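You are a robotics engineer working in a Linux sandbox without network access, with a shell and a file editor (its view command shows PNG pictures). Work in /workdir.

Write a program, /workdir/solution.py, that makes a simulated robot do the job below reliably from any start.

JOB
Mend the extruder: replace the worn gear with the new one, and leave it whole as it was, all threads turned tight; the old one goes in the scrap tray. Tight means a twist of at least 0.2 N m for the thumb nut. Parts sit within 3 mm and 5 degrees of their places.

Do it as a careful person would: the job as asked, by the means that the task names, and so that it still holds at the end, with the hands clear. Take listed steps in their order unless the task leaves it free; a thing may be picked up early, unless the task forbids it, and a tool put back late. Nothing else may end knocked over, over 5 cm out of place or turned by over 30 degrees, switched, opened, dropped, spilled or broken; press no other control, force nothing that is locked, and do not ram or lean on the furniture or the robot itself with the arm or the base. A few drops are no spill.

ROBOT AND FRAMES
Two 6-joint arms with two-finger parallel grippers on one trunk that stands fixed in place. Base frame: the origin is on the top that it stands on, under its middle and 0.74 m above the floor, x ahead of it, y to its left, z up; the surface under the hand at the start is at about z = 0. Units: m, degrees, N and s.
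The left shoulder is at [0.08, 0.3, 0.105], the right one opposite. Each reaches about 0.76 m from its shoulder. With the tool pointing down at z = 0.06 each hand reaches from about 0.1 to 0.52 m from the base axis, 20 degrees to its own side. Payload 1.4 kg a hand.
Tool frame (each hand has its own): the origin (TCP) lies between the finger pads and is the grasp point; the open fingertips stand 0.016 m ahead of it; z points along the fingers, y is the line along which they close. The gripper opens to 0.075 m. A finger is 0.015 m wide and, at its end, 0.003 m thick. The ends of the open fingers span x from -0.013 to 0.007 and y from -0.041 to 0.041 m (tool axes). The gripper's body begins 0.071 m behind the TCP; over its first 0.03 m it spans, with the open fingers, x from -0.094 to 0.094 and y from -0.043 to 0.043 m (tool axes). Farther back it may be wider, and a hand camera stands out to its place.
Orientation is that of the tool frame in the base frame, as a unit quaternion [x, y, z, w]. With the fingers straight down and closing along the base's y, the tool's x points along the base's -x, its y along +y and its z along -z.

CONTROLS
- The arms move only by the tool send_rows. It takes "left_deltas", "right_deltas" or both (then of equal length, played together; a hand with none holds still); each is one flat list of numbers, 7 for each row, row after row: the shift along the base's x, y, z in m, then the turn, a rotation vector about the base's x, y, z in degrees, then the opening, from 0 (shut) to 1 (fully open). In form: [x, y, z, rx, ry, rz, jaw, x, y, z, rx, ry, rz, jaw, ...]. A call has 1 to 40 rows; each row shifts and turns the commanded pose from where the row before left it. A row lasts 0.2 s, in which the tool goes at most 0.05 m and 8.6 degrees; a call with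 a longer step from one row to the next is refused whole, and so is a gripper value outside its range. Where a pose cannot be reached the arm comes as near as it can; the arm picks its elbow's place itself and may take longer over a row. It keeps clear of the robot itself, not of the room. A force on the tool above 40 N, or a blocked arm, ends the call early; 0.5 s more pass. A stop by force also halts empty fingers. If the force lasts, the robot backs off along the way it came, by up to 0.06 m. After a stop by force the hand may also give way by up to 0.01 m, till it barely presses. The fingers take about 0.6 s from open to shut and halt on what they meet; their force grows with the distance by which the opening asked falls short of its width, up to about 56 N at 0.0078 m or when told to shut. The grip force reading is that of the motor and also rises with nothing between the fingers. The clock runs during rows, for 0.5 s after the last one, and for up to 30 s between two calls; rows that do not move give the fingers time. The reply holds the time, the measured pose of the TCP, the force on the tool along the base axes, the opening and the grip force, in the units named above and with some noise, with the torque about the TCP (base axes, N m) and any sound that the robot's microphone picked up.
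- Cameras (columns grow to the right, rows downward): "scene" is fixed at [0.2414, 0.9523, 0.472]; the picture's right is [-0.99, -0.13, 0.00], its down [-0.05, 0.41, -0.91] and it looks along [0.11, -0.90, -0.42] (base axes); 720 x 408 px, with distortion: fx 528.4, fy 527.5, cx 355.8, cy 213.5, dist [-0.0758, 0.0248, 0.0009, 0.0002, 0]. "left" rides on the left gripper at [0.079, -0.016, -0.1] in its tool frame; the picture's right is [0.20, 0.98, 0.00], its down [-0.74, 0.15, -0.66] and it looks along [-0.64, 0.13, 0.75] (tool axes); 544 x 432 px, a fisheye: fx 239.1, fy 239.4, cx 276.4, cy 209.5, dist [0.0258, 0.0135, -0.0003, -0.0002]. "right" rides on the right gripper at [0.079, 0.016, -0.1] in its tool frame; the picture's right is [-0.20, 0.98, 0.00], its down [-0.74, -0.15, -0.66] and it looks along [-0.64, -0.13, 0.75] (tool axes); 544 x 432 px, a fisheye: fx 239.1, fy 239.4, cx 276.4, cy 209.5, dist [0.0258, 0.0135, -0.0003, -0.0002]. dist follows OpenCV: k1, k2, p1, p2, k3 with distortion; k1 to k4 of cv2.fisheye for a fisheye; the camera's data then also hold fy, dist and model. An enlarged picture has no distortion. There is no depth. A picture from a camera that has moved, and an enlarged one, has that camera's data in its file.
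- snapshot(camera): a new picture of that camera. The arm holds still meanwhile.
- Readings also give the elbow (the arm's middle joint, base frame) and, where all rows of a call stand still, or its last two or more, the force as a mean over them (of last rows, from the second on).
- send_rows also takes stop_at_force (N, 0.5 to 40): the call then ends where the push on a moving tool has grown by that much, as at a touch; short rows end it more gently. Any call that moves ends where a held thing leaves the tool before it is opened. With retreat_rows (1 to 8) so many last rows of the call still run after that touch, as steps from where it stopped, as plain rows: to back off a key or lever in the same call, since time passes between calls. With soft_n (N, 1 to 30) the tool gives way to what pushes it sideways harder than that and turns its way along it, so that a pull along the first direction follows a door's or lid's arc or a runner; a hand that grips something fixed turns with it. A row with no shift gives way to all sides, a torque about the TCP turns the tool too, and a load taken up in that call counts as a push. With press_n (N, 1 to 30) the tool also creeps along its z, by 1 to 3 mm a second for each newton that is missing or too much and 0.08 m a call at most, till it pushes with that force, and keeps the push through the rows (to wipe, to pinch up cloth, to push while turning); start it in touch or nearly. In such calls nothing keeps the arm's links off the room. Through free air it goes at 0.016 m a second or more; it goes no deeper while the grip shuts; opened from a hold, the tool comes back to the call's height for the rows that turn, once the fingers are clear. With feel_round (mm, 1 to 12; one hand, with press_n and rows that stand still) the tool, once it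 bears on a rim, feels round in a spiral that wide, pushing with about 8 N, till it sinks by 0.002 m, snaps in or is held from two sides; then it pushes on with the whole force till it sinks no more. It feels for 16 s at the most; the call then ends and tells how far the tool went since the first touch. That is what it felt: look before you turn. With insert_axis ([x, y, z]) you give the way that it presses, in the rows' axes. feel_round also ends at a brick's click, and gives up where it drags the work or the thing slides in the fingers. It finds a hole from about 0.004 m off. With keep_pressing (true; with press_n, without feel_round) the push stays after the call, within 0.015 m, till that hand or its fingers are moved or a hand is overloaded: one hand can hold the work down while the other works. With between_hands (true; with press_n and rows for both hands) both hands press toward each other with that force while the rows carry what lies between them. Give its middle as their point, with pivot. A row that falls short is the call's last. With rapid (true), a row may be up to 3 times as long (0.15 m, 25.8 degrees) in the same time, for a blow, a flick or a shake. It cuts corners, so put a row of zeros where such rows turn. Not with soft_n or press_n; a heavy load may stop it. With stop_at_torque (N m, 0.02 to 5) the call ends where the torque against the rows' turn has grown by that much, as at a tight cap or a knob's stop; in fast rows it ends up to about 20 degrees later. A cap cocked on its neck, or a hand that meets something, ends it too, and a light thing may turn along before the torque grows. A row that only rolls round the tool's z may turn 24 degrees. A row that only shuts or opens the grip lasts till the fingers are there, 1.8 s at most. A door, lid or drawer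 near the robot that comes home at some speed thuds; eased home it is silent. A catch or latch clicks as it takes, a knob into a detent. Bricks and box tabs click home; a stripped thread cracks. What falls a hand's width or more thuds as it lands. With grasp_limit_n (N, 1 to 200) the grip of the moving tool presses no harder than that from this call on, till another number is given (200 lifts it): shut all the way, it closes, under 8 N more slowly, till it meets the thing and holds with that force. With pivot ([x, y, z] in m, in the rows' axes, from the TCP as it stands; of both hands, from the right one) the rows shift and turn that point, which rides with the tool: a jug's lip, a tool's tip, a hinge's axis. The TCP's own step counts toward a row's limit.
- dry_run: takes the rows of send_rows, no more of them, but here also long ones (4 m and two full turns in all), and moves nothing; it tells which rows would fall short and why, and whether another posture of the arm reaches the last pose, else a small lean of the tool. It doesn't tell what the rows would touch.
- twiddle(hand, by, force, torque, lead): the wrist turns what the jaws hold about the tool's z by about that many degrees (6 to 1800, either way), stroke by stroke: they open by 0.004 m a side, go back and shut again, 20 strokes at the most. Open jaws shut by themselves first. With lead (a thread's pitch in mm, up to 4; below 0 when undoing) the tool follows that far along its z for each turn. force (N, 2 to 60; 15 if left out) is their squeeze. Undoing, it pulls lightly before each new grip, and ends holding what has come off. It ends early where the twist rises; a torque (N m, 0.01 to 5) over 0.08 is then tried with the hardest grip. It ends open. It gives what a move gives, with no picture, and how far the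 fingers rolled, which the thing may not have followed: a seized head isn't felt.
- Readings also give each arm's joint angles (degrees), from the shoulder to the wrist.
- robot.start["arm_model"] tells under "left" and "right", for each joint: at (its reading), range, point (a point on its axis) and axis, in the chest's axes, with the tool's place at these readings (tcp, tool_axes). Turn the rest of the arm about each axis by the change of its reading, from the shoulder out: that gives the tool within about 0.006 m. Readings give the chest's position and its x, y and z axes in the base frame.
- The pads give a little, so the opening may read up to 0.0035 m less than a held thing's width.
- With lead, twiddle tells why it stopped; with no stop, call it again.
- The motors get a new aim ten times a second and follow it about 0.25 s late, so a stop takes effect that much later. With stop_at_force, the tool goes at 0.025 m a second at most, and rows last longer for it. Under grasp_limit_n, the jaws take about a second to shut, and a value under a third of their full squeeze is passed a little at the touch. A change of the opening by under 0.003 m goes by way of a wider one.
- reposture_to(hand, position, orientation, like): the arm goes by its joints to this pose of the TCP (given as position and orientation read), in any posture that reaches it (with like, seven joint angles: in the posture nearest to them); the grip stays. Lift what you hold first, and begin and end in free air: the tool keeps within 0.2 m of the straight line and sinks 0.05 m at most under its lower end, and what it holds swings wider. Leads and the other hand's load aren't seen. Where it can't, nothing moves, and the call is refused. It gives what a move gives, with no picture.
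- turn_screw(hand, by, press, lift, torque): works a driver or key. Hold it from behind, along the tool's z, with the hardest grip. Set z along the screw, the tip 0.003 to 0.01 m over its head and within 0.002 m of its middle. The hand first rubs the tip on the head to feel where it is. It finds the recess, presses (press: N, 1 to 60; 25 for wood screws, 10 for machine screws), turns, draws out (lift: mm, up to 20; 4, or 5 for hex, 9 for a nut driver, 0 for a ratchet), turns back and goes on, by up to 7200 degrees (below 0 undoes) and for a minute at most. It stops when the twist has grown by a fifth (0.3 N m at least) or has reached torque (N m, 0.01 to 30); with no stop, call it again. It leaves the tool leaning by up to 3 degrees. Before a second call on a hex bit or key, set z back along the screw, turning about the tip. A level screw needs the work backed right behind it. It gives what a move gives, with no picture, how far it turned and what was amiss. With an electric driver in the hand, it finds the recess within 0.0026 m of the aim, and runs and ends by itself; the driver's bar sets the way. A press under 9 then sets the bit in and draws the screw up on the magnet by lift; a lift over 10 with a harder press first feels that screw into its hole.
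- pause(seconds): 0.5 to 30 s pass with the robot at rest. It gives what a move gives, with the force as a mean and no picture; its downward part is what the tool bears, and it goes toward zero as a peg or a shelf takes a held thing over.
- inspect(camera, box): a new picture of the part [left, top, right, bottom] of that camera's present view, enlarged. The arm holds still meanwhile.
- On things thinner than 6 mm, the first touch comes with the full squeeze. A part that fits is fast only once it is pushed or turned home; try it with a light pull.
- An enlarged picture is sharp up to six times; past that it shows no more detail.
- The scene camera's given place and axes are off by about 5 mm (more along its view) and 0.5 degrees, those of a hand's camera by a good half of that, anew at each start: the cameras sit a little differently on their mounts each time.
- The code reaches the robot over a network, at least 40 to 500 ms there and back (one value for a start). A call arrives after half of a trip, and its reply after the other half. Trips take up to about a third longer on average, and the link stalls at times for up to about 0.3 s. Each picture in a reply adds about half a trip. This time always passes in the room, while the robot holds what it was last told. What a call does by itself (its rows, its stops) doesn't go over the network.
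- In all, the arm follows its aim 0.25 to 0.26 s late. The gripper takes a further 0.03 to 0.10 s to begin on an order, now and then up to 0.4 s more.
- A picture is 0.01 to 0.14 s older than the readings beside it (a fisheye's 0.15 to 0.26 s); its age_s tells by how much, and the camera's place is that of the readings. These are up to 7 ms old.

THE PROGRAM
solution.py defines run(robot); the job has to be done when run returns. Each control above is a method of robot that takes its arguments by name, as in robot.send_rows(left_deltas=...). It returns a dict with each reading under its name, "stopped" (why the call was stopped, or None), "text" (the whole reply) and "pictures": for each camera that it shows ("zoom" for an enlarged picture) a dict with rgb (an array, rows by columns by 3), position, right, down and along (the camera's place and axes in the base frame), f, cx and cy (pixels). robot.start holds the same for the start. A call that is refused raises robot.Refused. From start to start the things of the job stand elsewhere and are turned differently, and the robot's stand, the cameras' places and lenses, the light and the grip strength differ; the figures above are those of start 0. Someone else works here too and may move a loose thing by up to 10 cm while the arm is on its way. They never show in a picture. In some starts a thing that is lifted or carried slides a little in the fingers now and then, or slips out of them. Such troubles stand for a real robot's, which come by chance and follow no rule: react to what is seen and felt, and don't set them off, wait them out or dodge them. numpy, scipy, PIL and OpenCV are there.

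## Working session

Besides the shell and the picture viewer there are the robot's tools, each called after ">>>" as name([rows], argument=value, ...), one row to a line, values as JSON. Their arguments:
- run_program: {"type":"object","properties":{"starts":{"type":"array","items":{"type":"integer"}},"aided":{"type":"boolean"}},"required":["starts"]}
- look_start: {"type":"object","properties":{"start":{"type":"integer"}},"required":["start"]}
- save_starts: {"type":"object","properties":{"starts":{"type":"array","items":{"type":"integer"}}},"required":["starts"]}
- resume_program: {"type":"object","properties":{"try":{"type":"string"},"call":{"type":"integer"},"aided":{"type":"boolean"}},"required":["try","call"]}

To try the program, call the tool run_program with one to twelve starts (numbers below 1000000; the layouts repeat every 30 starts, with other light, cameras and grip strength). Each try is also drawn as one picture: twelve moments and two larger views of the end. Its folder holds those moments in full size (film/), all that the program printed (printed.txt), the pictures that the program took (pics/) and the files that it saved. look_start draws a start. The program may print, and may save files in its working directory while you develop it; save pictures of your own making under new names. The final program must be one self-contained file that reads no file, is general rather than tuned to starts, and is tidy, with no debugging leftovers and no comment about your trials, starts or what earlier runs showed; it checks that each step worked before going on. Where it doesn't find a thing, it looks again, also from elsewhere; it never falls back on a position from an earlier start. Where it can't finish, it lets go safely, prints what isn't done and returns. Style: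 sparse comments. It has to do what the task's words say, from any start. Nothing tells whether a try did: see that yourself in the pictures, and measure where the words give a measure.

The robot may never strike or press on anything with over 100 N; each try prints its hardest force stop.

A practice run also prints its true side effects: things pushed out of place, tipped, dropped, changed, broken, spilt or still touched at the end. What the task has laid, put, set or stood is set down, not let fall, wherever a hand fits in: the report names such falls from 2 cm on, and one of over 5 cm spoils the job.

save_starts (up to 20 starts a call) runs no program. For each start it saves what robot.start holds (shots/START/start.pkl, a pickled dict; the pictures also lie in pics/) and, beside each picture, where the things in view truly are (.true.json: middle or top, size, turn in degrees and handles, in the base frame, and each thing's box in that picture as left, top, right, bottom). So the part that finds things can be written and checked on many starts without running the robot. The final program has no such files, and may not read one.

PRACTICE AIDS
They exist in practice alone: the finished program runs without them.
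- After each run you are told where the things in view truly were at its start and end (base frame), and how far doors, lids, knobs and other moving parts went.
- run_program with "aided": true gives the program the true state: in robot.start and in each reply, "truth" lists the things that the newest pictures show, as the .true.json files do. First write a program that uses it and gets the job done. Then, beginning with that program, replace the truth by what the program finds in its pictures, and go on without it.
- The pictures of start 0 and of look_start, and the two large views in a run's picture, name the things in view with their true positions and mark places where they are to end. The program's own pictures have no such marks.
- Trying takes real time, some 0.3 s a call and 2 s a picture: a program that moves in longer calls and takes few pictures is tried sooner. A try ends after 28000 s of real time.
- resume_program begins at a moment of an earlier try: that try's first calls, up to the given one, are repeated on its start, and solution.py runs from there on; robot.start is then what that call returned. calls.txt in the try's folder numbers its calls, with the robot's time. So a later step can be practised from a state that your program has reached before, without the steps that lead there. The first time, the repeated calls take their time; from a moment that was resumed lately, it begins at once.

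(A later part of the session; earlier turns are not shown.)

```bash
cd /workdir && cat src/60_bench.py src/40_arm.py
```

```text
# ---------------------------------------------------------------- getting about

class Bench:
    """Where everything is, and how the working arm moves among it."""

    def __init__(self, robot):
        self.arms = [Arm(robot, side) for side in ('left', 'right')]
        self.nuts = [make_nut('first thumb nut', STUD_X), make_nut('second thumb nut', -STUD_X)]
        self.cover = make_cover()
        self.worn, self.new = make_gear('worn gear', 'purple', 0.01), make_gear('new gear', 'brass', 0.12)
        self.tray = Thing('scrap tray', TRAY, TRAY_HULL, Looks('red', 0.045, 0.5, 70, 0.015))
        self.leaflet = Thing('leaflet', LEAFLET, LEAFLET_HULL, Looks('paper', 0.13, 0.15, 120, 0.13))
        self.things = [*self.nuts, self.cover, self.worn, self.new, self.tray, self.leaflet]
        self.arm, self.extruder, self.held, self.in_hand = self.arms[0], None, None, None

    def known(self, but=None):
        return [t for t in self.things if t.pose is not None and t is not self.held and t is not but]

    def in_tray(self, point):
        return self.tray.pose is not None and (np.abs(apply(inv(self.tray.pose), point)) < (0.06, 0.045, 0.03)).all()

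    def obstacles(self, but=None, at=None):
        """What the hand has to keep off when it handles one part at that pose."""
        hulls = TRUNK_HULLS + [hull for arm in self.arms for hull in arm.links()[:2 if arm is self.arm else None]]
        blocks = [Block(hull, 0.012) for hull in hulls]
        if self.extruder is not None:
            blocks += [Block(apply(self.extruder, hull)) for hull in EXTRUDER_HULLS]
        for thing in self.known(but):
            hollow = thing is self.tray and at is not None and self.in_tray(at[:3, 3])
            margin = {self.tray: 0.002, self.leaflet: 0.01}.get(thing, 0.0)
            blocks += [Block(apply(thing.pose, hull), margin) for hull in (ROUND_THE_TRAY if hollow else [thing.hull])]
        # A margin for doubt is not needed where the part itself lies.
        for block in blocks if at is not None else ():
            block.margin += np.clip(block.distance(apply(at, but.hull)).min(), -2 * block.margin, 0)
        return blocks

    def clearance(self, q, blocks, width, travelling=False):
        centres, radii = self.arm.spheres(q, width)
        if travelling and self.held:
            load = apply(self.arm.tool_at(q) @ self.in_hand, self.held.hull)
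            load = np.vstack([load, *((load + np.roll(load, k, 0)) / 2 for k in (2, 4))])
            centres, radii = np.vstack([centres, load]), np.r_[radii, np.zeros(len(load))]
        heights = centres[:, 2] - radii
        if not travelling and heights.min() > -0.0005:
            heights = heights[FINGERTIP_SPHERES:]
        return min(heights.min(), *((block.distance(centres) - radii).min() for block in blocks))

    def leaning(self, T):
        """Joint readings for T, with the tool leaning outward as far as the reach needs."""
        across = np.cross(self.arm.outward(T), UP)
        for lean in range(0, 65, 5):
            q = self.arm.joints_for(pose(rot(across * np.radians(lean)) @ T[:3, :3], T[:3, 3]), 1.5)
            if q is not None:
                return q
        return None

    def way_to(self, T):
        """A path of joint readings through free air to T, as low as can be; None where there is none."""
        arm, blocks = self.arm, self.obstacles()
        ends = start, goal = arm.q, self.leaning(T)
        if goal is None or self.clearance(goal, blocks, arm.width, True) < 0:
            return None
        wanted = min(0.02, *(self.clearance(q, blocks, arm.width, True) - 0.001 for q in ends))

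        def raised(q, height, reach=1.0):
            T = arm.tool_at(q)
            T[:2, 3] = arm.foot[:2] + reach * (T[:2, 3] - arm.foot[:2])
            return self.leaning(above(T, max(0, height - T[2, 3])))

        def routes():
            if wanted > 0:
                yield []
            for height in (0.08, 0.11, 0.135, 0.17):
                if wanted > 0 or height > arm.tool[2, 3] + 0.02:
                    yield [raised(q, height) for q in ends]
            for height, reach in ((0.15, 0.75), (0.15, 1.25), (0.15, 0.55), (0.22, 1), (0.22, 0.6)):
                yield [raised(start, height), *(raised(q, height, reach) for q in ends), raised(goal, height)]

        best = min(0.003, wanted - 0.001), None
        for via in routes():
            if any(q is None for q in via):
                continue
            knots = [start, *via, goal]
            path = [q for a, b in zip(knots, knots[1:])
                    for q in np.linspace(a, b, 2 + int((np.abs(b - a) / [0.05, 0.05, 0.05, 0.1, 0.1, 0.12]).max()))[1:]]
            room = min(self.clearance(q, blocks, arm.width, True) for q in path)
            if room > best[0]:
                best = room, path
            if room >= wanted:
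                break
        dev('way', len(via), len(best[1] or []), f'{best[0]:.3f} of {wanted:.3f}')  #DEV
        return best[1]

    def go(self, T):
        path = self.way_to(T)
        return path is not None and self.arm.follow(path, 0.035, 8.4, rest=2)

    def travel(self, T):
        if not self.go(T):
            raise Failure('there is no clear way for the arm')

    def back_off(self):
        path = [self.leaning(above(self.arm.tool, height)) for height in (0.01, 0.02, 0.03, 0.04)]
        if self.arm.tool[2, 3] < 0.12:
            self.arm.follow([q for q in path if q is not None], 0.01)

    def ease(self, part, place, grasp, blocks):
        """How comfortably the hand grasps the part at that place and lifts it; minus infinity where it cannot."""
        T, opening, room, slack = place @ grasp, part.width_in(grasp) + PLAY, 0.012, 10
        for height in (0, part.rise(T)):
            q = self.arm.joints_for(above(T, height), 1.5) if T[2, 2] < -0.6 and room > 0.001 else None
            if q is None:
                return -np.inf
            room, slack = min(room, self.clearance(q, blocks, opening)), min(slack, self.arm.slack(q))
        return room / 0.012 + slack / 10 - 0.1 * T[:3, 0] @ self.arm.outward(T) if room > 0.001 else -np.inf


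# ---------------------------------------------------------------- looking

class Lookout(Bench):
    """Finds things. An eye is a function that takes a picture, enlarged round the points that it is given."""

    def __init__(self, robot):
        super().__init__(robot)
        self.camera = Camera(robot, 'scene')
        self.camera_pose = self.camera.lens.pose

    def overview(self, points=None):
        picture = self.camera.picture(self.camera_pose, points)
        for hull in TRUNK_HULLS + [hull for arm in self.arms for hull in arm.links()]:
            picture.hidden |= picture.silhouette(hull)
        return picture

    def assembly(self, but=None):
        return BODY + [Placed(s, inv(self.extruder) @ t.pose) for t in self.known(but) if t.mounted for s in t.shapes]

    def scenery(self, but=None, extruder=True):
        """The bodies that may hide something."""
        bodies = [(t.shapes, t.pose) for t in self.known(but) if not t.mounted]
        if self.held and self.held is not but:
            bodies.append((self.held.shapes, self.arm.tool @ self.in_hand))
        return bodies + [(self.assembly(but), self.extruder)] if extruder and self.extruder is not None else bodies

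    def in_sight(self, thing, tool):
        """The share of a thing that the hand camera sees with the tool at that pose."""
        points = apply(thing.pose, 0.6 * thing.hull)
        return (first_hit(self.scenery(thing), (tool @ self.arm.mount)[:3, 3], points) == 1).mean()

    def sightings(self, picture, thing):
        """The places where the picture shows a patch like the thing's, the likeliest first."""
        looks, scenery = thing.looks, self.scenery(thing)
        places = grid(np.arange(-0.1, 0.9, looks.radius / 3), np.arange(-0.8, 0.8, looks.radius / 3))
        if self.extruder is not None and isinstance(thing, Part):
            near = np.linalg.norm(places - self.extruder[:3, 3], axis=1) < 0.08
            places[near, 2] = 10 - 10 * first_hit(scenery[-1:], apply(self.extruder, 10 * UP), places[near])
        lift = (looks.height + thing.base) * UP
        score = picture.patches(looks.tone, places + lift, looks.radius)
        places, score = places[score > 0.08], score[score > 0.08]
        free = first_hit(scenery, picture.pose[:3, 3], 2 * (places + lift) - picture.pose[:3, 3])
        score *= 0.4 * (free > 0.5) + 0.6 * (free == 1)
        centre, within = ((0.3, 0, 0), 0.5) if thing.pose is None else (thing.pose[:3, 3] * [1, 1, 0], 0.2)
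        score /= 1 + (np.linalg.norm(places - centre, axis=1) / within) ** 2
        uv = picture.pixels(places + lift)
        while score.max(initial=0) > 0.04:
            i = score.argmax()
            dev('sighting', thing.name, np.round(places[i], 3).tolist(), f'{score[i]:.2f}')  #DEV
            yield places[i]
            score[np.linalg.norm(uv - uv[i], axis=1) < 1.5 * looks.radius * picture.scale(places[i] + lift)] = 0

    def examine(self, picture, thing, searches):
        """The best fit of the thing in the picture; its quality is 0 where it cannot be right.

        Each search is a list of guesses and the span by which they may be off.
        """
        scenery = self.scenery(thing)
        fits = [match(picture, thing.shapes, *search, scenery) for search in searches]
        if len(searches) > 1:
            fits.append(match(picture, thing.shapes, [best_of(fits).pose], thing.span(3, 10), scenery))
        fit = best_of(fits)
        hull, looks = apply(fit.pose, thing.hull), thing.looks
        dev_draw(fit, thing.name.split()[-1])  #DEV
        dev('examine', thing.name, f'{fit.quality:.2f} {fit.count} tone {picture.share(looks.tone, hull):.2f} tilt {tilt(fit.pose):.0f}', np.round(fit.pose[:3, 3] * 1000, 1).tolist(), *[f'{f.quality:.2f}/{f.count}/{tilt(f.pose):.0f}' for f in fits[:-1]])  #DEV
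        sunk = hull[:, 2].min() < (-0.04 if self.extruder is None else -0.018)
        twin = any(t.shapes is thing.shapes and norm(gap(t.pose, fit.pose)[:3]) < 0.012 for t in self.known(thing))
        if sunk or twin or fit.count < looks.least_edges or picture.share(looks.tone, hull) < looks.least_colour:
            fit.quality = 0.0
        return fit

    def recognise(self, eye, thing, place, fallen, *hints):
        yaw = heading(place) - 90 if thing.pose is None else heading(thing.pose[:, 0])
        doubt = spread(20, (4, 4, 0)) * (eye != self.overview and self.extruder is None)
        searches = [([thing.resting(R, place) for R in stances], span + doubt) for stances, span in thing.stances(yaw)]
        searches[1 + fallen:] = hints
        picture = eye(thing.region(searches))
        if fallen and thing is self.cover:
            searches.append((by_silhouette(picture, thing, place), thing.span(8, 9)))
        return self.examine(picture, thing, searches)

    def spot(self, eye, thing, fallen=False, wanted=0.7):
        """Look for a thing with one eye; tell whether it was found."""
        for place in itertools.islice(self.sightings(eye(), thing), 3):
            fit = self.recognise(eye, thing, place, fallen)
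            if fit.quality > wanted:
                thing.pose = fit.pose
                return True
        return False

    def eyes(self, near):
        """Eyes to search with, the arm moving on between them: round a point, then over the whole bench."""
        yield from (self.arm.picture, self.overview)
        facing, reach = heading(near - self.arm.foot), norm((near - self.arm.foot)[:2])
        close = [(facing, reach + out, roll) for out, roll in ((0, 0), (0, 100), (0, -100), (0.14, 0), (-0.1, 0))]
        for yaw, distance, roll in close + [(yaw, r, 0) for r in (0.25, 0.42) for yaw in (-80, -40, 0, 40, 80)]:
            point = self.arm.foot + about_z(yaw) @ (np.clip(distance, 0.2, 0.5), 0, 0.135)
            if self.go(grasp_pose(point, yaw + roll, 0)):
                yield from (self.arm.picture, self.overview)

    def confirm(self, thing, fallen):
        """Go close to a thing to see how it lies; tell whether it is there."""
        place = thing.pose[:3, 3] * [1, 1, 0]
        facing, heights = heading(place - self.arm.foot), apply(thing.pose, thing.hull)[:, 2]
        views = [grasp_pose(place + (heights.max() + h) * UP, facing + roll, 0)
                 for h in (0.05, 0.1) for roll in (0, 50, -50, 100, -100)]
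        if not any(self.in_sight(thing, T) > share and self.go(T) for share in (0.95, 0.5) for T in views):
            return True
        as_sighted = [thing.pose], thing.span(8, 5)
        fit = self.recognise(self.arm.picture, thing, place + max(0, heights.min()) * UP, fallen, as_sighted)
        thing.pose = fit.pose
        return fit.quality > 0.6

    def find(self, thing, near, fallen=False):
        last = thing.pose
        for k, eye in enumerate(self.eyes(near)):
            if self.spot(eye, thing, fallen, 0.6 if fallen or k > 7 else 0.7):
                if self.extruder is None or self.confirm(thing, fallen):
                    dev_truth(self, thing, thing.pose)  #DEV
                    return
            thing.pose = last
        raise Failure(f'the {thing.name} is nowhere to be seen')

    def measure(self, thing):
        """Take a close look at a thing; tell whether it is about where it was thought to be."""
        searches = [([thing.pose], thing.span((12, 12, 8), (4, 4, 6)))]
        fit = self.examine(self.arm.picture(thing.region(searches)), thing, searches)
        dev('measure', fmt(gap(fit.pose, thing.pose)))  #DEV
        if fit.quality > 0.6:
            thing.pose = fit.pose
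            dev_truth(self, thing, thing.pose)  #DEV
        return fit.quality > 0.6

    def look(self, span=spread(3, 0.7)):
        """Learn where the hand truly is from a picture of the extruder."""
        picture = self.arm.picture(apply(self.extruder, EXTRUDER_VIEW + np.sign(EXTRUDER_VIEW) * span[:3] * [1, 1, 0]))
        shapes, scenery = self.assembly(), self.scenery(extruder=False)
        for wider, wanted in ((1, 0.75), (3, 0.6)):
            fit = match(picture, shapes, [self.extruder], wider * span, scenery, wider + 1)
            dev_draw(fit, 'look')  #DEV
            if fit.quality > wanted and fit.count > 40:
                dev(f'look {fit.quality:.2f} {fit.count}')  #DEV
                self.arm.learn(fit, self.extruder)
                return True
            dev('poor look', fit.quality, fit.count)  #DEV
        return False

    def over_extruder(self, height, roll=0):
        return grasp_pose(apply(self.extruder, height * UP), heading(self.arm.outward(self.extruder)) + roll, 0)

    def calibrate(self):
        """Look at the extruder from three sides to learn how the arm's readings are off; tell whether it showed."""
        arm = self.arm
        arm.anchor = apply(self.extruder, COVER_TOP * UP)
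        found_fingers, looks = arm.find_fingers(), 0
        for height, roll in ((0.15, 0), (0.125, 70), (0.125, -70), (0.14, 35), (0.14, -35)):
            if (looks < 3 or not found_fingers) and self.go(self.over_extruder(height if looks else 0.15, roll)):
                found_fingers = found_fingers or arm.find_fingers()
                looks += found_fingers and self.look(spread(8, 1.5) if looks else spread((25, 25, 14), (4, 4, 6)))
        return looks > 0

    def elbow_room(self, arm):
        return 0 if self.leaflet.pose is None else -apply(inv(self.leaflet.pose), arm.home[:3, 3])[1]

    def find_extruder(self):
        """Find the extruder, choose the arm that works on it and check with that arm's camera."""
        parts = [self.cover, *self.nuts, self.worn]
        shapes = BODY + [Placed(s, part.seat) for part in parts[:-1] for s in part.shapes]
        hull = corners((-0.052, -0.025, 0), (0.052, 0.025, 0.075))
        whole = Thing('extruder', shapes, hull, Looks('blue', 0.03, 0.1, 150, 0.066))
        self.arm, other = sorted(self.arms, key=self.elbow_room, reverse=True)
        for eye in itertools.chain([self.overview, other.picture], self.eyes(np.array([0.3, 0, 0]))):
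            if not self.spot(eye, whole, wanted=0.62):
                continue
            self.extruder = pose(about_z(heading(whole.pose[:, 0])), whole.pose[:3, 3] * [1, 1, 0])
            for part in parts:
                part.pose, part.mounted = self.extruder @ part.seat, True
            nearest = min(self.arms, key=lambda arm: norm(self.extruder[:3, 3] - arm.foot) - 0.1 * self.elbow_room(arm))
            if nearest is not self.arm:
                self.go(self.arm.home)
                self.arm = nearest
            if self.calibrate():
                if eye == self.overview:
                    self.camera_pose = self.extruder @ inv(whole.pose) @ self.camera_pose
                return
            for thing in (*parts, whole):
                thing.pose = self.extruder = None
        raise Failure('the extruder is nowhere to be seen')

    def find_leaflet(self, eyes, wanted):
        return self.leaflet.pose is not None or any(self.spot(eye, self.leaflet, wanted=wanted) for eye in eyes)

    def survey(self):
        self.find_leaflet([self.overview, *(arm.picture for arm in self.arms)], 0.82)
        self.find_extruder()
        self.find_leaflet(itertools.islice(self.eyes(self.extruder[:3, 3]), 8), 0.8)
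        for thing in (self.tray, self.new):
            self.find(thing, self.extruder[:3, 3])


# ---------------------------------------------------------------- one arm

MOVING_JOINTS = [0, 1, 3, 4, 5, 6]
FINGERTIP_SPHERES = 64
PALM_HULL = corners((-0.1, -0.06, -0.12), (0.012, 0.06, -0.058))


class Arm:
    """Kinematics, a running estimate of how the true hand differs from its readings, and moves."""

    def __init__(self, robot, side):
        self.robot, self.side = robot, side
        start = robot.start
        model = start['arm_model'][side]
        chest = pose(np.array(start['chest axes']).T, start['chest position'])
        self.zero = np.radians(np.array(model['at'])[MOVING_JOINTS])
        self.limits = np.radians(np.array(model['range'])[MOVING_JOINTS])
        # With the elbow straighter than this, the joints' friction reads as a large force.
        self.limits[2, 0] = np.radians(36)
        self.points = apply(chest, np.array(model['point'])[MOVING_JOINTS])
        self.axes = unit(np.array(model['axis'])[MOVING_JOINTS] @ chest[:3, :3].T)
        self.home = chest @ pose(Rotation.from_matrix(np.array(model['tool_axes']).T).as_matrix(), model['tcp'])
        self.foot = self.points[0] * [1, 1, 0]
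        # Errors: of the arm as a whole (about the anchor), of each joint's zero, and of the tool.
        self.errors = np.zeros(18)
        self.doubt = np.diag(np.r_[spread(20, (1, 1, 3)), np.radians([1, 1, 1, 3, 2, 3]), spread(1.5, 0.4)] ** 2)
        self.anchor = self.home[:3, 3]
        self.note(start)
        self.aim, self.jaw = self.reading, self.width
        self.camera = Camera(robot, side)
        self.mount = inv(self.reading) @ self.camera.lens.pose

    def chain(self, q):
        T, points, axes = np.eye(4), [], []
        for point, axis, angle in zip(self.points, self.axes, q - self.zero):
            points.append(T[:3, :3] @ point + T[:3, 3])
            axes.append(T[:3, :3] @ axis)
            R = rot(axis * angle)
            T = T @ pose(R, point - R @ point)
        return T @ self.home, np.array(points), np.array(axes)

    def inverse(self, T, q):
        for _ in range(25):
            here, points, axes = self.chain(q)
            miss = gap(T, here)
            if np.abs(miss).max() < 1e-5:
                return (q + np.pi) % (2 * np.pi) - np.pi
            J = np.r_[np.cross(axes, here[:3, 3] - points).T, axes.T]
            step = np.linalg.solve(J.T @ J + 1e-6 * np.eye(6), J.T @ miss)
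            q = q + step * min(1, 0.6 / np.abs(step).max())
        return None

    def tool_at(self, q, errors=None):
        e = self.errors if errors is None else errors
        return twist(e[:6], self.anchor) @ self.chain(q + e[6:12])[0] @ twist(e[12:])

    def joints_for(self, T, slack=1.0):
        """Joint readings that bring the true tool to T, or None where they come within slack degrees of an end."""
        e = self.errors
        seed = self.zero.copy()
        seed[0] += np.radians(heading(self.outward(T)) - heading(self.outward(self.home))) * self.axes[0, 2]
        q = self.inverse(inv(twist(e[:6], self.anchor)) @ T @ inv(twist(e[12:])), seed)
        return None if q is None or self.slack(q - e[6:12]) < slack else q - e[6:12]

    def outward(self, T):
        return unit((T[:3, 3] - self.foot) * [1, 1, 0])

    def slack(self, q):
        return float(np.degrees(min((q - self.limits[:, 0]).min(), (self.limits[:, 1] - q).min())))

    @property
    def tool(self):
        return self.tool_at(self.q)

    def learn(self, fit, T):
        """Update the errors from the hand camera's fit of a body that stands at T."""
        in_hand = inv(self.tool) @ fit.pose
        self.doubt[:6, :6] += np.diag(spread(0.25, 0.06) ** 2)
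        noise = np.linalg.inv(0.3 * fit.information + np.diag(spread(30, 20) ** -2.0)) + np.diag(spread(0.1, 0.1) ** 2)
        e = self.errors

        def miss(errors):
            return gap(inv(T) @ self.tool_at(self.q, errors) @ in_hand, np.eye(4))

        for _ in range(3):
            r = miss(e)
            H = np.stack([(miss(e + d) - r) / 1e-5 for d in 1e-5 * np.eye(18)], 1)
            gain = self.doubt @ H.T @ np.linalg.inv(H @ self.doubt @ H.T + noise)
            e = self.errors - gain @ (r + H @ (self.errors - e))
        dev('learn', fmt(miss(self.errors)), '->', fmt(miss(e)), 'sd', fmt(np.sqrt(np.diag(noise))))  #DEV
        self.errors, self.doubt = e, self.doubt - gain @ H @ self.doubt

    def note(self, reply):
        side = self.side
        self.reading = pose(Rotation.from_quat(reply[side + '_orientation']).as_matrix(), reply[side + '_position'])
        rounded = np.radians(np.array(reply[side + '_joint angles'])[MOVING_JOINTS])
        exact = self.inverse(self.reading, rounded)
        self.q = rounded if exact is None else (rounded + 2 * exact) / 3
        self.width = reply[side + '_grip_width']
        self.force = np.array(reply[side + '_contact_force'])
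        self.moment = np.array(reply[side + '_moment'])
        self.stopped = reply['stopped']

    def follow(self, path, speed=0.03, turn=8.0, rest=1, **options):
        """Go through a path of joint readings and openings, by at most speed (m) and turn (degrees) a row."""
        rows, aim = [], self.aim
        for item in [*path, *[None] * rest]:
            goal = aim
            if isinstance(item, np.ndarray):
                goal = self.chain(item)[0]
            elif item is not None:
                self.jaw = item
            way = gap(goal, aim)
            for left in range(int(max(norm(way[:3]) / speed, np.degrees(norm(way[3:])) / turn)) + 1, 0, -1):
                # Rows are rounded here, so that no rounding adds up unseen.
                step = gap(goal, aim) / left
                shift, degrees = step[:3].round(4), np.degrees(step[3:]).round(1)
                aim = twist(np.r_[shift, np.radians(degrees)], aim[:3, 3]) @ aim
                rows.append([*shift.tolist(), *degrees.tolist(), min(1.0, self.jaw / FULL_OPENING)])
        if turn > 8.5:
            options['rapid'] = True
        for i in range(0, len(rows), 40):
            deltas = [v for row in rows[i:i + 40] for v in row]
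            self.note(self.robot.send_rows(**{self.side + '_deltas': deltas}, **options))
            if self.stopped:
                dev('stopped:', self.stopped)  #DEV
                self.aim = self.reading
                if any(name.startswith('stop_at') for name in options):
                    return False
                raise Failure(f'the arm was stopped ({self.stopped})')
        self.aim = aim
        return True

    def path(self, poses):
        path = [self.joints_for(T, -1.0) for T in poses]
        if any(q is None for q in path):
            raise Failure('a pose is out of reach')
        return path

    def line(self, T, speed=0.01, **options):
        """Move the true tool straight to T."""
        here = self.tool
        step = gap(T, here)
        n = int(max(norm(step[:3]) / 0.02, norm(step[3:]) / 0.12)) + 1
        return self.follow(self.path(twist(step * (k + 1) / n, here[:3, 3]) @ here for k in range(n)), speed, **options)

    def steer(self, T, heights):
        """Come down over T by way of these heights, making up for the joints' friction at each."""
        for height in heights:
            self.aim = twist(0.7 * gap(self.reading, self.aim), self.aim[:3, 3]) @ self.aim
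            self.line(above(T, height))
            dev('steer', fmt(gap(self.tool, above(T, height))), self.force)  #DEV

    def lower(self, T, start, end, step=0.0025):
        """Go down from start to end above T in short steps; tell whether something bore the tool on the way."""
        free, lag = self.force[2], self.tool[2, 3] - T[2, 3] - start
        for height in np.linspace(start, end, 2 + int((start - end) / step - 0.01))[1:]:
            self.line(above(T, height))
            dev('lower', f'{height * 1000:.1f}', fmt(gap(self.tool, above(T, height))), self.force)  #DEV
            if (self.tool[2, 3] - T[2, 3] - height - lag) / 0.003 + (self.force[2] - free) / 16 > 1:
                return True
        return False

    def wiggle(self, radius):
        """Stir the tool round where it is told to be."""
        centre = self.aim
        goals = [shifted(centre, radius * step) for step in (*circle(8), circle(8)[0], np.zeros(3))]
        self.follow([self.inverse(goal, self.q) for goal in goals])

    def grip(self, width, **options):
        self.follow([width], **options)

    def spheres(self, q, width):
        """Centres and radii that outline the fingers, hand, camera, wrist and forearm."""
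        tips = [(x, s * (width * 500 + y), z, 0.5)
                for z, back, thick in ((16, -8, 2.5), (11, -14, 3.3), (6, -20, 4), (0, -27, 5), (-13, -42, 8),
                                       (-30, -62, 14), (-50, -94, 22))
                for x in (back, (2 * back + 7) / 3, (back + 14) / 3, 7) for y in (0, thick) for s in (-1, 1)]
        palm = [(x, y, -75, 22) for x in (-80, -45, -5) for y in (-40, 0, 40)]
        hand = np.array(tips + palm + [(-45, 0, z, 35) for z in (-110, -140, -170, -200)] + [(35, 0, -118, 22)]) * 1e-3
        hand = np.vstack([hand, [*apply(self.mount, (0, 0, -0.008)), 0.022]])
        joints = apply(twist(self.errors[:6], self.anchor), self.chain(q + self.errors[6:12])[1])
        limb = np.vstack([np.linspace(joints[2], joints[3], 5), joints[4]])
        return np.vstack([apply(self.tool_at(q), hand[:, :3]), limb]), np.r_[hand[:, 3], np.full(len(limb), 0.045)]

    def links(self):
        """Convex pieces that hold the arm as it stands, from its foot plate out."""
        tool, joints = self.tool, self.chain(self.q)[1]
        bend = joints[2] + 0.06 * unit(joints[2] - joints[1])
        flange = apply(tool, (-0.045, 0, -0.11))
        limbs = [self.foot, joints[1]], joints[1:3], [bend, *joints[2:4]], [*joints[3:], flange]
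        hand = [PALM_HULL, corners((0, -0.035, -0.13), (0.105, 0.035, -0.09))]
        return [self.foot + corners((-0.036, -0.1, 0), (0.036, 0.1, 0.008)), *(capsule(ends, 0.047) for ends in limbs),
                *(apply(tool, hull) for hull in hand + finger_hulls(self.width))]

    def picture(self, points=None):
        """A picture from the hand, with the fingers masked."""
        tool = self.tool
        picture = self.camera.picture(tool @ self.mount, points)
        for hull in [PALM_HULL, *finger_hulls(self.width)]:
            picture.hidden |= picture.silhouette(apply(tool, hull), 2 + 0.0007 * picture.scale(tool[:3, 3]))
        return picture

    def find_fingers(self):
        """Correct the camera's place on the hand by where it sees the fingertips."""
        tool = self.tool
        picture = self.picture(apply(tool, corners((0, -0.05, -0.02), (0.01, 0.05, 0.03))))
        picture.hidden[:] = 0
        fit = match(picture, fingers(self.width), [tool], spread(9, 0.05))
        dev_draw(fit, 'fingers')  #DEV
        if fit.quality < 0.7:
            return False
        self.mount = inv(fit.pose) @ picture.pose
        return True
```

```bash
cd /workdir && cat src/25_parts.py src/30_vision.py; cat st.py dev_head.py devlog.py
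```

```text
# ---------------------------------------------------------------- the things on the bench

# The extruder's frame: origin on the bench under its middle, x from the gear toward the idler.
STUD_X, STUD_TOP = 0.040, 0.082
SHAFT_X, SHAFT_TOP = -0.012, 0.066
DECK_TOP, POST_TOP, COVER_TOP = 0.038, 0.061, 0.071

BODY = [Box((-50, -35, 0), (50, 35, 5), 1.7, 'dark'),
        Box((-50, -25, 30), (50, 25, 38), 2, 'orange'),
        Box((31, -20, 35), (49, 20, 61), 2, 'orange'),
        Box((-49, -20, 35), (-31, 20, 61), 2, 'orange'),
        Box((26, -20, 2), (41, 20, 33), 2, None),
        Box((-33, -21, 4), (9, 21, 31), 2, None),
        Box((50, -11, 0), (71.7, 11, 4.4), 0.5, None),
        Box((-71.7, -11, 0), (-50, 11, 4.4), 0.5, None),
        Cylinder(40, 3, 57, 82, 1.4, 'any'),
        Cylinder(-40, 3, 57, 82, 1.4, 'any'),
        Cylinder(-12, 4, 34, 66, 1, 'any'),
        Cylinder(14, 11, 44, 53, 0.8, 'any'),
        Cylinder(14, 4, 34, 58, 1, None)]
COVER = [Box((-52, -22, -5), (52, 22, 5), 0, 'blue')] + [
    hole(x, radius, 5 * side, side, 'blue')
    for x, radius in ((-40, 3.5), (-12, 4.5), (12, 4.5), (40, 3.5)) for side in (-1, 1)]
NUT = [Cylinder(0, 13.5, -3, 8, 0.8, 'black', 0.4), Cylinder(0, 8, -8, -1, 0.8, 'black'),
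       *creases(13.5, 3.4, 8, 0.6), *creases(8, 3.4, -8, 0.6)]
GEAR = [Cylinder(0, 12.5, -10.5, 10.5, 0.8, 'any', 0.5), *creases(12.5, 4.25, 10.5, 1), *creases(12.5, 4.25, -10.5, 1)]
TRAY = tub(65, 50, 30, 10, 2.4, 5, 'red')
LEAFLET = [Placed(Box((-211, 0, 4), (211, 1, 306), 0, 'paper'), pose(about_x(-30), (0, -0.0945, 0)))]

EXTRUDER_HULLS = [corners((-0.05, -0.035, 0), (0.05, 0.035, 0.005)),
                  corners((-0.072, -0.011, 0), (0.072, 0.011, 0.008)),
                  corners((-0.05, -0.025, 0), (0.05, 0.025, DECK_TOP)),
                  corners((0.031, -0.02, 0), (0.049, 0.02, POST_TOP)),
                  corners((-0.049, -0.02, 0), (-0.031, 0.02, POST_TOP)),
                  prism(STUD_X, 0.003, POST_TOP, STUD_TOP), prism(-STUD_X, 0.003, POST_TOP, STUD_TOP),
                  prism(SHAFT_X, 0.004, DECK_TOP, SHAFT_TOP),
                  prism(0.014, 0.011, DECK_TOP, 0.053), prism(0.014, 0.004, DECK_TOP, 0.058)]
EXTRUDER_VIEW = np.vstack([corners((-0.058, -0.043, 0), (0.058, 0.043, 0)),
                           corners((-0.06, -0.03, 0.06), (0.06, 0.03, 0.085))])
TRAY_HULL = corners((-0.065, -0.05, 0), (0.065, 0.05, 0.03))
TRAY_FLOOR = 0.004
ROUND_THE_TRAY = [TRAY_HULL + (0.127 * i, 0.097 * j, 0) for i in (-1, 0, 1) for j in (-1, 0, 1) if i or j]
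LEAFLET_HULL = np.array([(x, y, z) for x in (-0.211, 0.211) for y, z in ((-0.096, 0), (0.059, 0.266), (0.097, 0))])
TRUNK_HULLS = [prism(0, 0.05, 0, 0.1), capsule([(0, 0, 0.08), (-0.16, 0, 0.55)], 0.022),
               prism(-0.16, 0.022, 0.53, 0.68)]


class Looks(NamedTuple):
    """The patch of colour by which a thing is sighted, and how much colour and outline a true find shows."""
    tone: str
    radius: float
    least_colour: float
    least_edges: int
    height: float = 0.0


class Thing:
    """Something that is known by its outline and its colour."""

    def __init__(self, name, shapes, hull, looks):
        self.name, self.shapes, self.hull, self.looks = name, shapes, hull, looks
        self.round, self.base = isinstance(shapes[0], Cylinder), -hull[:, 2].min()
        self.pose, self.mounted = None, False

    def surroundings(self, T, margin):
        return apply(T, self.hull + margin * unit(self.hull))

    def region(self, searches):
        return np.vstack([self.surroundings(T, span[0] + 0.004) for guesses, span in searches for T in guesses])

    def resting(self, R, place):
        return pose(R, place - (self.hull @ R.T)[:, 2].min() * UP)

    def span(self, mm, degrees):
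        return spread(mm, degrees) * [1, 1, 1, 1, 1, not self.round]

    def stances(self, yaw):
        """Orientations to try in a search and their span: for a thing that stands, then for one that has fallen."""
        mm = 1000 * self.looks.radius
        if self.round:
            fallen = [about_z(a) @ about_y(b) for b in range(0, 181, 45) for a in range(0, 360, 45 if b % 180 else 360)]
            return ([np.eye(3)], self.span((mm, mm, 6), 3)), (fallen, self.span(mm, 24))
        level = [about_z(yaw + a) for a in range(-84, 85, 14)]
        return (level, self.span((mm, mm, 6), (2, 2, 8))), (level, self.span(mm, (30, 30, 8)))


class Part(Thing):
    """A part of the extruder. Its frame is at its middle; the pads hold it `hold` above that.

    It is free of its stud or shaft when it is `depth` above its seat. A grasp is the tool's pose in its frame.
    """

    def __init__(self, name, shapes, hull, looks, hold, x, floor, pin_top):
        super().__init__(name, shapes, hull, looks)
        self.hold, self.width = hold, np.ptp(hull[:, 1])
        self.seat, self.depth = pose(p=(x, 0, floor + self.base)), pin_top - floor

    def rise(self, T):
        """How far the tool has to go up from T to lift the part clear."""
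        return max(self.depth + 0.01, 0.062 - T[2, 3])

    def align(self, direction):
        """Turn a round part's frame about its axis, so that its y comes nearest to that direction."""
        if self.round:
            self.pose = self.pose @ pose(about_z(heading(direction @ self.pose[:3, :3]) - 90))

    def width_in(self, grasp):
        return 2 * self.base if abs(grasp[2, 1]) > 0.7 else self.width

    def grasps(self, pitches=ANY_PITCH):
        return [grasp_pose(self.hold * np.cos(np.radians(pitch)) * UP, yaw, pitch)
                for pitch in pitches for yaw in (ALL_ROUND if self.round else (0, 180))]

    def makeshift_grasps(self):
        """For tight corners: by the end faces, with the very fingertips, or off the middle."""
        by_faces = [pose(about_x(90)) @ grasp_pose(np.zeros(3), yaw, pitch)
                    for pitch in ANY_PITCH for yaw in (0, 180)]
        return [pose(p=(x, 0, 0)) @ grasp @ pose(p=-back * UP) for back in (0, 0.004)
                for x in ([0] if self.round else (0, 0.02, -0.02, 0.04, -0.04)) for grasp in self.grasps() + by_faces]


def make_nut(name, x):
    hull = prism(0, 0.0135, -0.008, 0.008)
    return Part(name, NUT, hull, Looks('black', 0.011, 0.6, 45), 0.002, x, COVER_TOP, STUD_TOP)


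def make_gear(name, tone, least_colour):
    hull = prism(0, 0.0125, -0.0105, 0.0105)
    return Part(name, GEAR, hull, Looks(tone, 0.012, least_colour, 45), 0.004, SHAFT_X, DECK_TOP, SHAFT_TOP)


def make_cover():
    hull = corners((-0.052, -0.022, -0.005), (0.052, 0.022, 0.005))
    return Part('cover', COVER, hull, Looks('blue', 0.03, 0.5, 80), 0.004, 0, POST_TOP, STUD_TOP)


# ---------------------------------------------------------------- pictures

class Picture:
    def __init__(self, data):
        self.rgb = np.asarray(data['rgb'], np.float32)
        u, _, vt = np.linalg.svd(np.c_[data['right'], data['down'], data['along']])
        self.pose = pose(u @ vt, data['position'])
        self.focal = np.array([data['f'], data.get('fy', data['f'])])
        self.centre = np.array([data['cx'], data['cy']])
        self.size = np.array(self.rgb.shape[1::-1])
        self.model = data.get('model')
        self.dist = np.asarray(data.get('dist', np.zeros(5)), float)
        self.hidden = np.zeros(self.rgb.shape[:2], np.uint8)
        self.tones, self.edges = tone_maps(self.rgb), {}

    def pixels(self, points):
        P, k = apply(inv(self.pose), points), self.dist
        if self.model == 'fisheye':
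            r = np.hypot(P[..., 0], P[..., 1]) + 1e-12
            t = np.arctan2(r, P[..., 2])
            xy = P[..., :2] * (t * np.polyval([*k[::-1], 1], t * t) / r)[..., None]
        else:
            xy = P[..., :2] / np.maximum(P[..., 2:], 1e-3)
            if self.model:
                x, y = xy[..., 0], xy[..., 1]
                q = np.minimum(x * x + y * y, 1.2)
                g = 1 + q * (k[0] + q * (k[1] + q * k[4])) + 2 * k[2] * y + 2 * k[3] * x
                xy = np.stack([x * g + k[3] * q, y * g + k[2] * q], -1)
        return np.clip(xy * self.focal + self.centre, -2e4, 2e4)

    def sample(self, image, pixels):
        u, v = np.moveaxis(np.clip(np.rint(pixels), 0, self.size - 1).astype(int), -1, 0)
        return image[v, u]

    def edge_strength(self, pixels, normals, within):
        """From 0 to 1, how clear an edge runs across each normal within so many pixels."""
        if not self.edges:
            smooth = cv2.GaussianBlur(np.sqrt(self.rgb + 8), (0, 0), 1.2)
            gx, gy = (cv2.Sobel(smooth, -1, *order, scale=2.8) for order in ((1, 0), (0, 1)))
            xx, xy, yy = (cv2.GaussianBlur((a * b).sum(2), (0, 0), 1) for a, b in ((gx, gx), (gx, gy), (gy, gy)))
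            slopes = np.sqrt(np.abs([c * c * xx + 2 * c * s * xy + s * s * yy for c, s, _ in circle(24)[:12].tolist()]))
            clear = np.maximum(slopes - 2 * np.roll(slopes, 6, 0), 0)
            self.edges[0] = clear / (clear + 1.5)
        if within not in self.edges:
            disc = cv2.getStructuringElement(cv2.MORPH_ELLIPSE, (2 * within + 1,) * 2)
            self.edges = {0: self.edges[0], within: np.array([cv2.dilate(e, disc) for e in self.edges[0]])}
        u, v = np.moveaxis(np.clip(np.rint(pixels), 0, self.size - 1).astype(int), -1, 0)
        direction = np.rint(np.arctan2(normals[:, 1], normals[:, 0]) * 12 / np.pi).astype(int) % 12
        return self.edges[within][direction, v, u]

    def shows(self, pixels):
        inside = (pixels > 3).all(-1) & (pixels < self.size - 4).all(-1)
        return inside & (self.sample(self.hidden, pixels) == 0)

    def scale(self, point):
        """Pixels to a metre at that point."""
        across = 1e-3 * unit(np.cross(point - self.pose[:3, 3], self.pose[:3, 1]))
        return norm(self.pixels(point + across) - self.pixels(point)) * 1e3

    def silhouette(self, points, margin=0):
        mask, points = np.zeros_like(self.hidden), points[apply(inv(self.pose), points)[:, 2] > 0.01]
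        if len(points):
            hull = cv2.convexHull(np.rint(self.pixels(points)).astype(np.int32))
            cv2.fillConvexPoly(mask, hull, 1)
            cv2.polylines(mask, [hull], True, 1, 2 * int(margin) + 1)
        return mask

    def share(self, tone, points):
        inside = self.silhouette(points) > self.hidden
        return self.tones[tone][inside].sum() / (inside.sum() + 1)

    def patches(self, tone, places, radius):
        """For each place, how much more of the colour there is within that radius than round it."""
        uv = self.pixels(places)
        pixel_radius = radius * self.focal[0] / np.linalg.norm(places - self.pose[:3, 3], axis=1, keepdims=True)
        sums = cv2.integral(np.dstack([self.tones[tone], self.tones['any']]) * (self.hidden == 0)[..., None])

        def within(r):
            (u0, v0), (u1, v1) = (np.clip(np.rint(uv + 0.5 + s * r), 0, self.size).astype(int).T for s in (-1, 1))
            return (sums[v1, u1] - sums[v0, u1] - sums[v1, u0] + sums[v0, u0]).T

        inner, area = within(pixel_radius), 4 * pixel_radius[:, 0] ** 2
        outer = within(2 * pixel_radius) - inner
        return inner[0] / (0.5 * inner[1] + 0.5 * area) - outer[0] / (outer[1] + 1)

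    def box_around(self, points):
        uv = self.pixels(points)
        lo = np.clip(uv.min(0), 0, self.size - 24)
        hi = np.clip(uv.max(0), lo + 24, self.size)
        return [int(v) for v in (*lo, *hi)]


class Camera:
    def __init__(self, robot, name):
        self.robot, self.name, self.lens = robot, name, Picture(robot.start['pictures'][name])

    def picture(self, T, points=None):
        """A picture from the camera standing at T, enlarged round the points if any."""
        self.lens.pose = T
        box = None if points is None else self.lens.box_around(points)
        if box is None or box[2] - box[0] > 0.7 * self.lens.size[0]:
            picture = Picture(self.robot.snapshot(camera=self.name)['pictures'][self.name])
        else:
            picture = Picture(self.robot.inspect(camera=self.name, box=box)['pictures']['zoom'])
        picture.pose = T
        if picture.model == 'fisheye':
            cv2.circle(picture.hidden, (picture.size // 2).tolist(), int(picture.size[0]) // 2 + 88, 1, 200)
        return picture


def tone_maps(rgb):
    """How much each pixel looks like each of the colours of the job, from 0 to 1."""
    r, g, b = cv2.split(cv2.GaussianBlur(rgb, (0, 0), 0.8))
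    top, low = np.maximum(np.maximum(r, g), b), np.minimum(np.minimum(r, g), b)
    warm, hue = (r - b) / (top + 5), (g - b) / (np.abs(r - b) + 1)
    return {
        'blue': ramp((b - r) / (top + 15), 0.2, 0.45) * (g > r) * (b > g),
        'red': ramp(warm, 0.5, 0.65) * ramp(hue, 0.2, 0.12),
        'orange': ramp(warm, 0.68, 0.8) * ramp(g / (r + 1), 0.55, 0.48) * ramp((g - b) / (r + 1), 0.08, 0.16),
        'brass': ramp(warm, 0.62, 0.76) * ramp(hue, 0.3, 0.4),
        'purple': ramp((np.minimum(r, b) - g) / (top + 15), 0.05, 0.15),
        'wood': ramp(warm, 0.12, 0.22) * ramp(warm, 0.76, 0.62),
        'paper': ramp((top - low) / (top + 5), 0.3, 0.2) * ramp(top, 130, 160),
        'dark': ramp(top, 130, 90) * ramp((top - low) / (top + 20), 0.4, 0.25),
        'black': ramp(top, 150, 90),
        'any': np.ones_like(top),
        'crease': np.full_like(top, 0.7),
    }


def visible_outline(picture, shapes, T, others):
    """Points on the outline of a body that the picture should show, with their normals in it."""
    eye = picture.pose[:3, 3]
    drawn = [s for s in shapes if s.tone]
    pieces = [s.outline(apply(inv(T), eye)) for s in drawn]
    owner = np.concatenate([np.full(len(p[0]), i) for i, p in enumerate(pieces)])
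    P, tangents, outward, keep = (np.concatenate(p) for p in zip(*pieces))
    P, tangents, outward, owner = P[keep], tangents[keep], outward[keep], owner[keep]
    uv = picture.pixels(apply(T, P))
    keep = picture.shows(uv)
    for k, (group, U) in enumerate([(shapes, T), *others]):
        origin = apply(inv(U), eye)
        rays = apply(inv(U) @ T, P) - origin
        limit = 1 - 0.001 / np.linalg.norm(rays, axis=1)
        for shape in group:
            enter, leave = shape.span(origin, rays)
            own = owner == (drawn.index(shape) if k == 0 and shape.tone else -1)
            keep &= own | (enter >= leave) | (enter >= limit)
    normals = unit(picture.pixels(apply(T, P + 1e-4 * tangents)) - uv)[:, ::-1] * [1, -1]
    normals *= np.sign(((picture.pixels(apply(T, P + 1e-4 * outward)) - uv) * normals).sum(1))[:, None]
    return P[keep], uv[keep], normals[keep], np.array([s.tone for s in drawn])[owner[keep]]


def nearest_edges(picture, uv, normals, tones, reach):
    """Where each outline point meets an edge with its colour inside, and how sure that is."""
    steps = np.arange(-reach - 3, reach + 3.01, 0.5)
    lines = (uv[:, None] + steps[:, None] * normals[:, None]).astype(np.float32)
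    along = (normals[:, None, ::-1] * [1.5, -1.5]).astype(np.float32)
    profile = sum(cv2.remap(picture.rgb, lines + k * along, None, cv2.INTER_LINEAR, borderMode=cv2.BORDER_REPLICATE)
                  for k in (-1, 0, 1)) / 3
    slope = 45 * np.linalg.norm(gaussian_filter1d(np.sqrt(profile + 8), 1.6, axis=1, order=1), axis=2)
    match = np.zeros(slope.shape)
    for tone in set(tones):
        match[tones == tone] = cv2.remap(picture.tones[tone], lines[tones == tone], None, cv2.INTER_LINEAR)
    inner, outer = match[:, 1:-11], match[:, 11:-1] * ~np.isin(tones, ('any', 'crease'))[:, None]
    before, here, after, steps = slope[:, 5:-7], slope[:, 6:-6], slope[:, 7:-5], steps[6:-6]
    score = here / (here + 8) * (0.2 + 0.8 * inner) * (1 - 0.6 * outer) * ((here >= before) & (here > after))
    i = np.arange(len(uv)), (score * np.exp(-0.5 * (steps / reach) ** 2)).argmax(1)
    fine = 0.25 * (before[i] - after[i]) / np.minimum(before[i] + after[i] - 2 * here[i], -1e-6)
    return uv + (steps[i[1]] + np.clip(fine, -0.5, 0.5))[:, None] * normals, score[i]


class Fit:
    """The pose near `start` at which a body's outline lies on the edges of the picture.

    The guess may be off by sigma, in the body's axes; edges are sought within reach pixels.
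    """

    def __init__(self, picture, shapes, guess, sigma, reach, others=(), start=np.zeros(6)):
        x, prior = start, np.diag((sigma + 1e-5) ** -2.0)
        self.pose, self.information = guess @ twist(x), np.zeros((6, 6))
        self.quality = self.count = self.merit = 0
        for share in (1, 0.7, 0.45, 0.2, 0):
            P, uv, normals, tones = visible_outline(picture, shapes, self.pose, others)
            if len(P) < 10:
                return
            width = max(3, round(share * reach))
            found, score = nearest_edges(picture, uv, normals, tones, width)

            def misses(x):
                return ((picture.pixels(apply(guess @ twist(x), P)) - found) * normals).sum(1)

            for tight in (0.7, 0.45, 0.3, 0.3):
                r = misses(x)
                J = np.stack([(misses(x + e) - r) / 1e-5 for e in 1e-5 * np.eye(6)], 1)
                weight = score / (1 + (r / (tight * width)) ** 2) ** 2 * (3 / width) ** 2
                self.information = J.T @ (J * weight[:, None])
                x = x - np.linalg.solve(self.information + prior, J.T @ (weight * r) + prior @ x)
            self.pose = guess @ twist(x)
        good = (np.abs(misses(x)) < 1.4) & (score > 0.1) & (picture.edge_strength(found, normals, 1) > 0.15)
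        self.quality, self.count = float(good.mean()), int(good.sum())
        self.merit = (good * np.sqrt(score)).mean() * self.count ** 0.3
        self.debug = [(picture, P, normals, found, score, width)], good  #DEV


def by_silhouette(picture, thing, place):
    """Among all the ways that a thing may lie at a place, those that best fill the patch of its colour there."""
    near = picture.silhouette(capsule([place], 2 * norm(thing.hull[0])))
    labels = cv2.connectedComponents(near * (picture.tones[thing.looks.tone] > 0.5))[1]
    patch = np.argwhere(labels == np.bincount(labels[labels > 0], minlength=1).argmax())[:, ::-1]
    ways = circle(24)[:, :2]
    extent = (patch @ ways.T).max(0)
    poses = [thing.resting(about_z(yaw) @ about_y(pitch) @ about_x(roll), place)
             for yaw, pitch, roll in itertools.product(range(0, 180, 9), range(-78, 79, 13), range(0, 180, 15))]
    hulls, shifts = np.array([apply(T, thing.hull) for T in poses]), np.zeros((len(poses), 3))
    per_pixel = 0.01 * np.linalg.pinv(picture.pixels(place + 0.01 * np.eye(3)[:2]) - picture.pixels(place))
    for _ in range(8):
        misses = extent - (picture.pixels(hulls + shifts[:, None]) @ ways.T).max(1)
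        shifts[:, :2] += misses @ ways @ per_pixel / 18
    cost = np.abs(misses - 0.5 * misses.mean(1, keepdims=True)).mean(1)
    return [shifted(poses[i], shifts[i]) for i in cost.argsort()[:14]]


def best_of(fits):
    return max(fits, key=lambda fit: fit.merit)


def match(picture, shapes, guesses, span, others=(), tries=3):
    """The best fit among all poses within span of any of the guesses."""
    starts = []
    for guess in guesses:
        P, uv, normals, tones = visible_outline(picture, shapes, guess, others)
        if len(P) < 10:
            continue
        P, uv, normals, tones = (a[::1 + len(P) // 160] for a in (P, uv, normals, tones))
        nudged = np.array([picture.pixels(apply(guess @ twist(e), P)) for e in np.diag(span) / 100])
        J = 100 * ((nudged - uv) * normals).sum(2).T
        _, extent, axes = np.linalg.svd(J / np.sqrt(len(P)), full_matrices=False)
        step = next(s for s in itertools.count(2) if np.prod(2 * np.round(extent / s) + 1) < 8000 / len(guesses) ** 0.5)
        cells = np.array(list(itertools.product(*(range(-n, n + 1) for n in np.round(extent / step).astype(int)))))
        moves = cells * step / (extent + 1e-9) @ axes * span
        moved = P @ Rotation.from_rotvec(moves[:, 3:]).as_matrix().transpose(0, 2, 1) + moves[:, None, :3]
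        uv = picture.pixels(apply(guess, moved))
        votes = picture.edge_strength(uv, normals, step)
        for tone in set(tones) - {'any', 'crease'}:
            i, image = tones == tone, picture.tones[tone]
            inner, outer = (picture.sample(image, uv[:, i] + s * (step + 1) * normals[i]) for s in (-1, 1))
            votes[:, i] *= (0.3 + 1.2 * inner) * (1 - 0.4 * outer)
        score = np.where(picture.shows(uv), votes, 0.2).mean(1)
        for _ in range(tries):
            k = score.argmax()
            if score[k] > 0:
                starts.append((score[k], guess, moves[k], 2 * step))
            score[np.abs(cells - cells[k]).max(1) <= 1] = 0
    starts = sorted(starts, key=lambda start: -start[0])[:tries + len(guesses) // 2]
    fits = [Fit(picture, shapes, guess, span, reach, others, x) for _, guess, x, reach in starts]
    return best_of(fits + [Fit(picture, shapes, guesses[0], span, 6, others)])


import sys,re,glob,numpy as np,collections
E=collections.defaultdict(list)
for d in sorted(glob.glob(f'runs/{sys.argv[1]}_*'),key=lambda d:int(d.split('start')[1])):
    t=open(d+'/dev.txt').read()
    q=lambda p:np.array([float(x) for x in re.findall(p,t)] or [np.nan])
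    lk,h,w=q(r'\] look (\S+)'),q(r'held \D+ (0\.\d+|1\.00) '),q(r'way \d+ \d+ (\S+)')
    print(d[5:],f'look {lk.min():.2f}/{np.median(lk):.2f} held {h.min():.2f}/{np.median(h):.2f} way {w.min():.3f}','poor',t.count('poor look'),'wig',t.count('wiggled'),'stops',t.count('stopped:'),'trouble',t.count('TROUBLE'),'thread',np.round(q(r'thread starts (\S+)')*1000,1),'side',np.round(q(r'side \S+ (\S+)'),2),'|',open(d+'/printed.txt').read().strip().split('\n')[-1][:30])
    for n,a,b,c in re.findall(r'examine (\D+) (\S+) (\d+) tone (\S+)',t): E[n.replace('first ','').replace('second ','')].append((float(a),int(b),float(c)))
for n,v in E.items():
    v=np.array(v);g=v[v[:,0]>.6];print(n,len(g),'q',np.sort(g[:,0])[:4],'n',np.sort(g[:,1])[:4],'tone',np.sort(g[:,2])[:4],'| rejected',np.sort(v[v[:,0]<=.6,0])[-4:])
_FITS = []
def fmt(g):
    return '[' + ' '.join(f'{v:.2f}' for v in np.r_[g[:3] * 1000, np.degrees(g[3:])]) + ']'
def dev(*a):
    if not _R: return print(*a)
    with open('dev.txt', 'a') as f: print(f'[{len(_R[0]._log)-1}]', *a, file=f)
_R = []
def dev_fit(fit):
    pass
def dev_draw(fit, name):
    if not hasattr(fit, 'debug'): return
    seen, good = fit.debug; k = 0; ims = []
    for p, P, n, found, sc, w in seen:
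        im = np.clip(p.rgb[..., ::-1], 0, 255).astype(np.uint8).copy()
        for u in p.pixels(apply(fit.pose, P)):
            cv2.circle(im, tuple(int(x) for x in np.round(u * 16)), 14, (0, 255, 0) if good[k] else (0, 0, 255), -1, cv2.LINE_AA, 4); k += 1
        cv2.drawContours(im, cv2.findContours(p.hidden, cv2.RETR_LIST, cv2.CHAIN_APPROX_SIMPLE)[0], -1, (255, 255, 0), 1)
        cv2.putText(im, f'{fit.quality:.2f} {fit.count}', (5, 35), 0, 0.6, (255, 255, 255), 1)
        _FITS.append(0)
        cv2.imwrite(f'f{len(_FITS):03d}_{len(_R[0]._log)-1 if _R else 0}_{name}.jpg', im)
def dev_truth(job, part, T):
    tr = _R[0]._log[-1][2].get('truth')
    if not tr: return
    key = 'nut' if 'nut' in part.name else part.name
    c = [t for t in tr if key in t['name'] and 'centre' in t]
    if not c: return dev('  no truth')
    t = min(c, key=lambda t: norm(t['centre'] - T[:3, 3]))
    dev('  truth', part.name, 'est-true', np.round((T[:3, 3] - t['centre']) * 1000, 1), 'tilt', round(tilt(T), 1), t['tilt'])
def dev_state(job, tag):
    if not _R: return
    L = lambda x: None if x is None else np.asarray(x).tolist()
    a = job.arm
    open(f'state_{tag}.txt', 'w').write(repr(dict(side=a.side, arm={k: L(getattr(a, k)) for k in ('errors', 'doubt', 'anchor', 'aim', 'mount', 'zero', 'points', 'axes', 'home')}, jaw=float(a.jaw),
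                job={k: L(getattr(job, k)) for k in ('extruder', 'camera_pose', 'in_hand')}, held=job.held and job.things.index(job.held),
                parts=[(L(p.pose), bool(p.mounted), L(getattr(p, 'seat', None))) for p in job.things], call=len(_R[0]._log) - 1)))
    dev('STATE', tag)
def dev_restore(job, d):
    A = lambda x: None if x is None else np.array(x)
    job.arm = a = job.arms[d['side'] == 'right']
    for k, v in d['arm'].items(): setattr(a, k, A(v))
    a.jaw = d['jaw']
    for k, v in d['job'].items(): setattr(job, k, A(v))
    job.held = None if d['held'] is None else job.things[d['held']]
    for p, (T, m, s) in zip(job.things, d['parts']): p.pose, p.mounted, p.seat = A(T), m, A(s)

import pickle as _pk, time as _tm
class _Logged:
    def __init__(self, robot):
        self._r = robot; self.start = robot.start; self.Refused = robot.Refused
        if 'left' not in self.start['pictures']:
            self.start['pictures'] = {c: robot.snapshot(camera=c)['pictures'][c] for c in ('scene', 'left', 'right')}
        self._log = [('start', {}, self._slim(robot.start))]
    def _slim(self, o):
        o = dict(o)
        if o.get('pictures'):
            o['pictures'] = {k: {a: b for a, b in p.items() if a != 'rgb'} for k, p in o['pictures'].items()}
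        return o
    def __getattr__(self, name):
        if name.startswith('__'): raise AttributeError(name)
        f = getattr(self._r, name)
        def g(**kw):
            o = f(**kw)
            self._log.append((name, kw, self._slim(o)))
            return o
        return g
    def _save(self):
        _pk.dump(self._log, open('log.pkl', 'wb'))
_run = run
def run(robot):
    r = _Logged(robot); _R.append(r)
    try:
        _run(r)
    finally:
        r._save()
```

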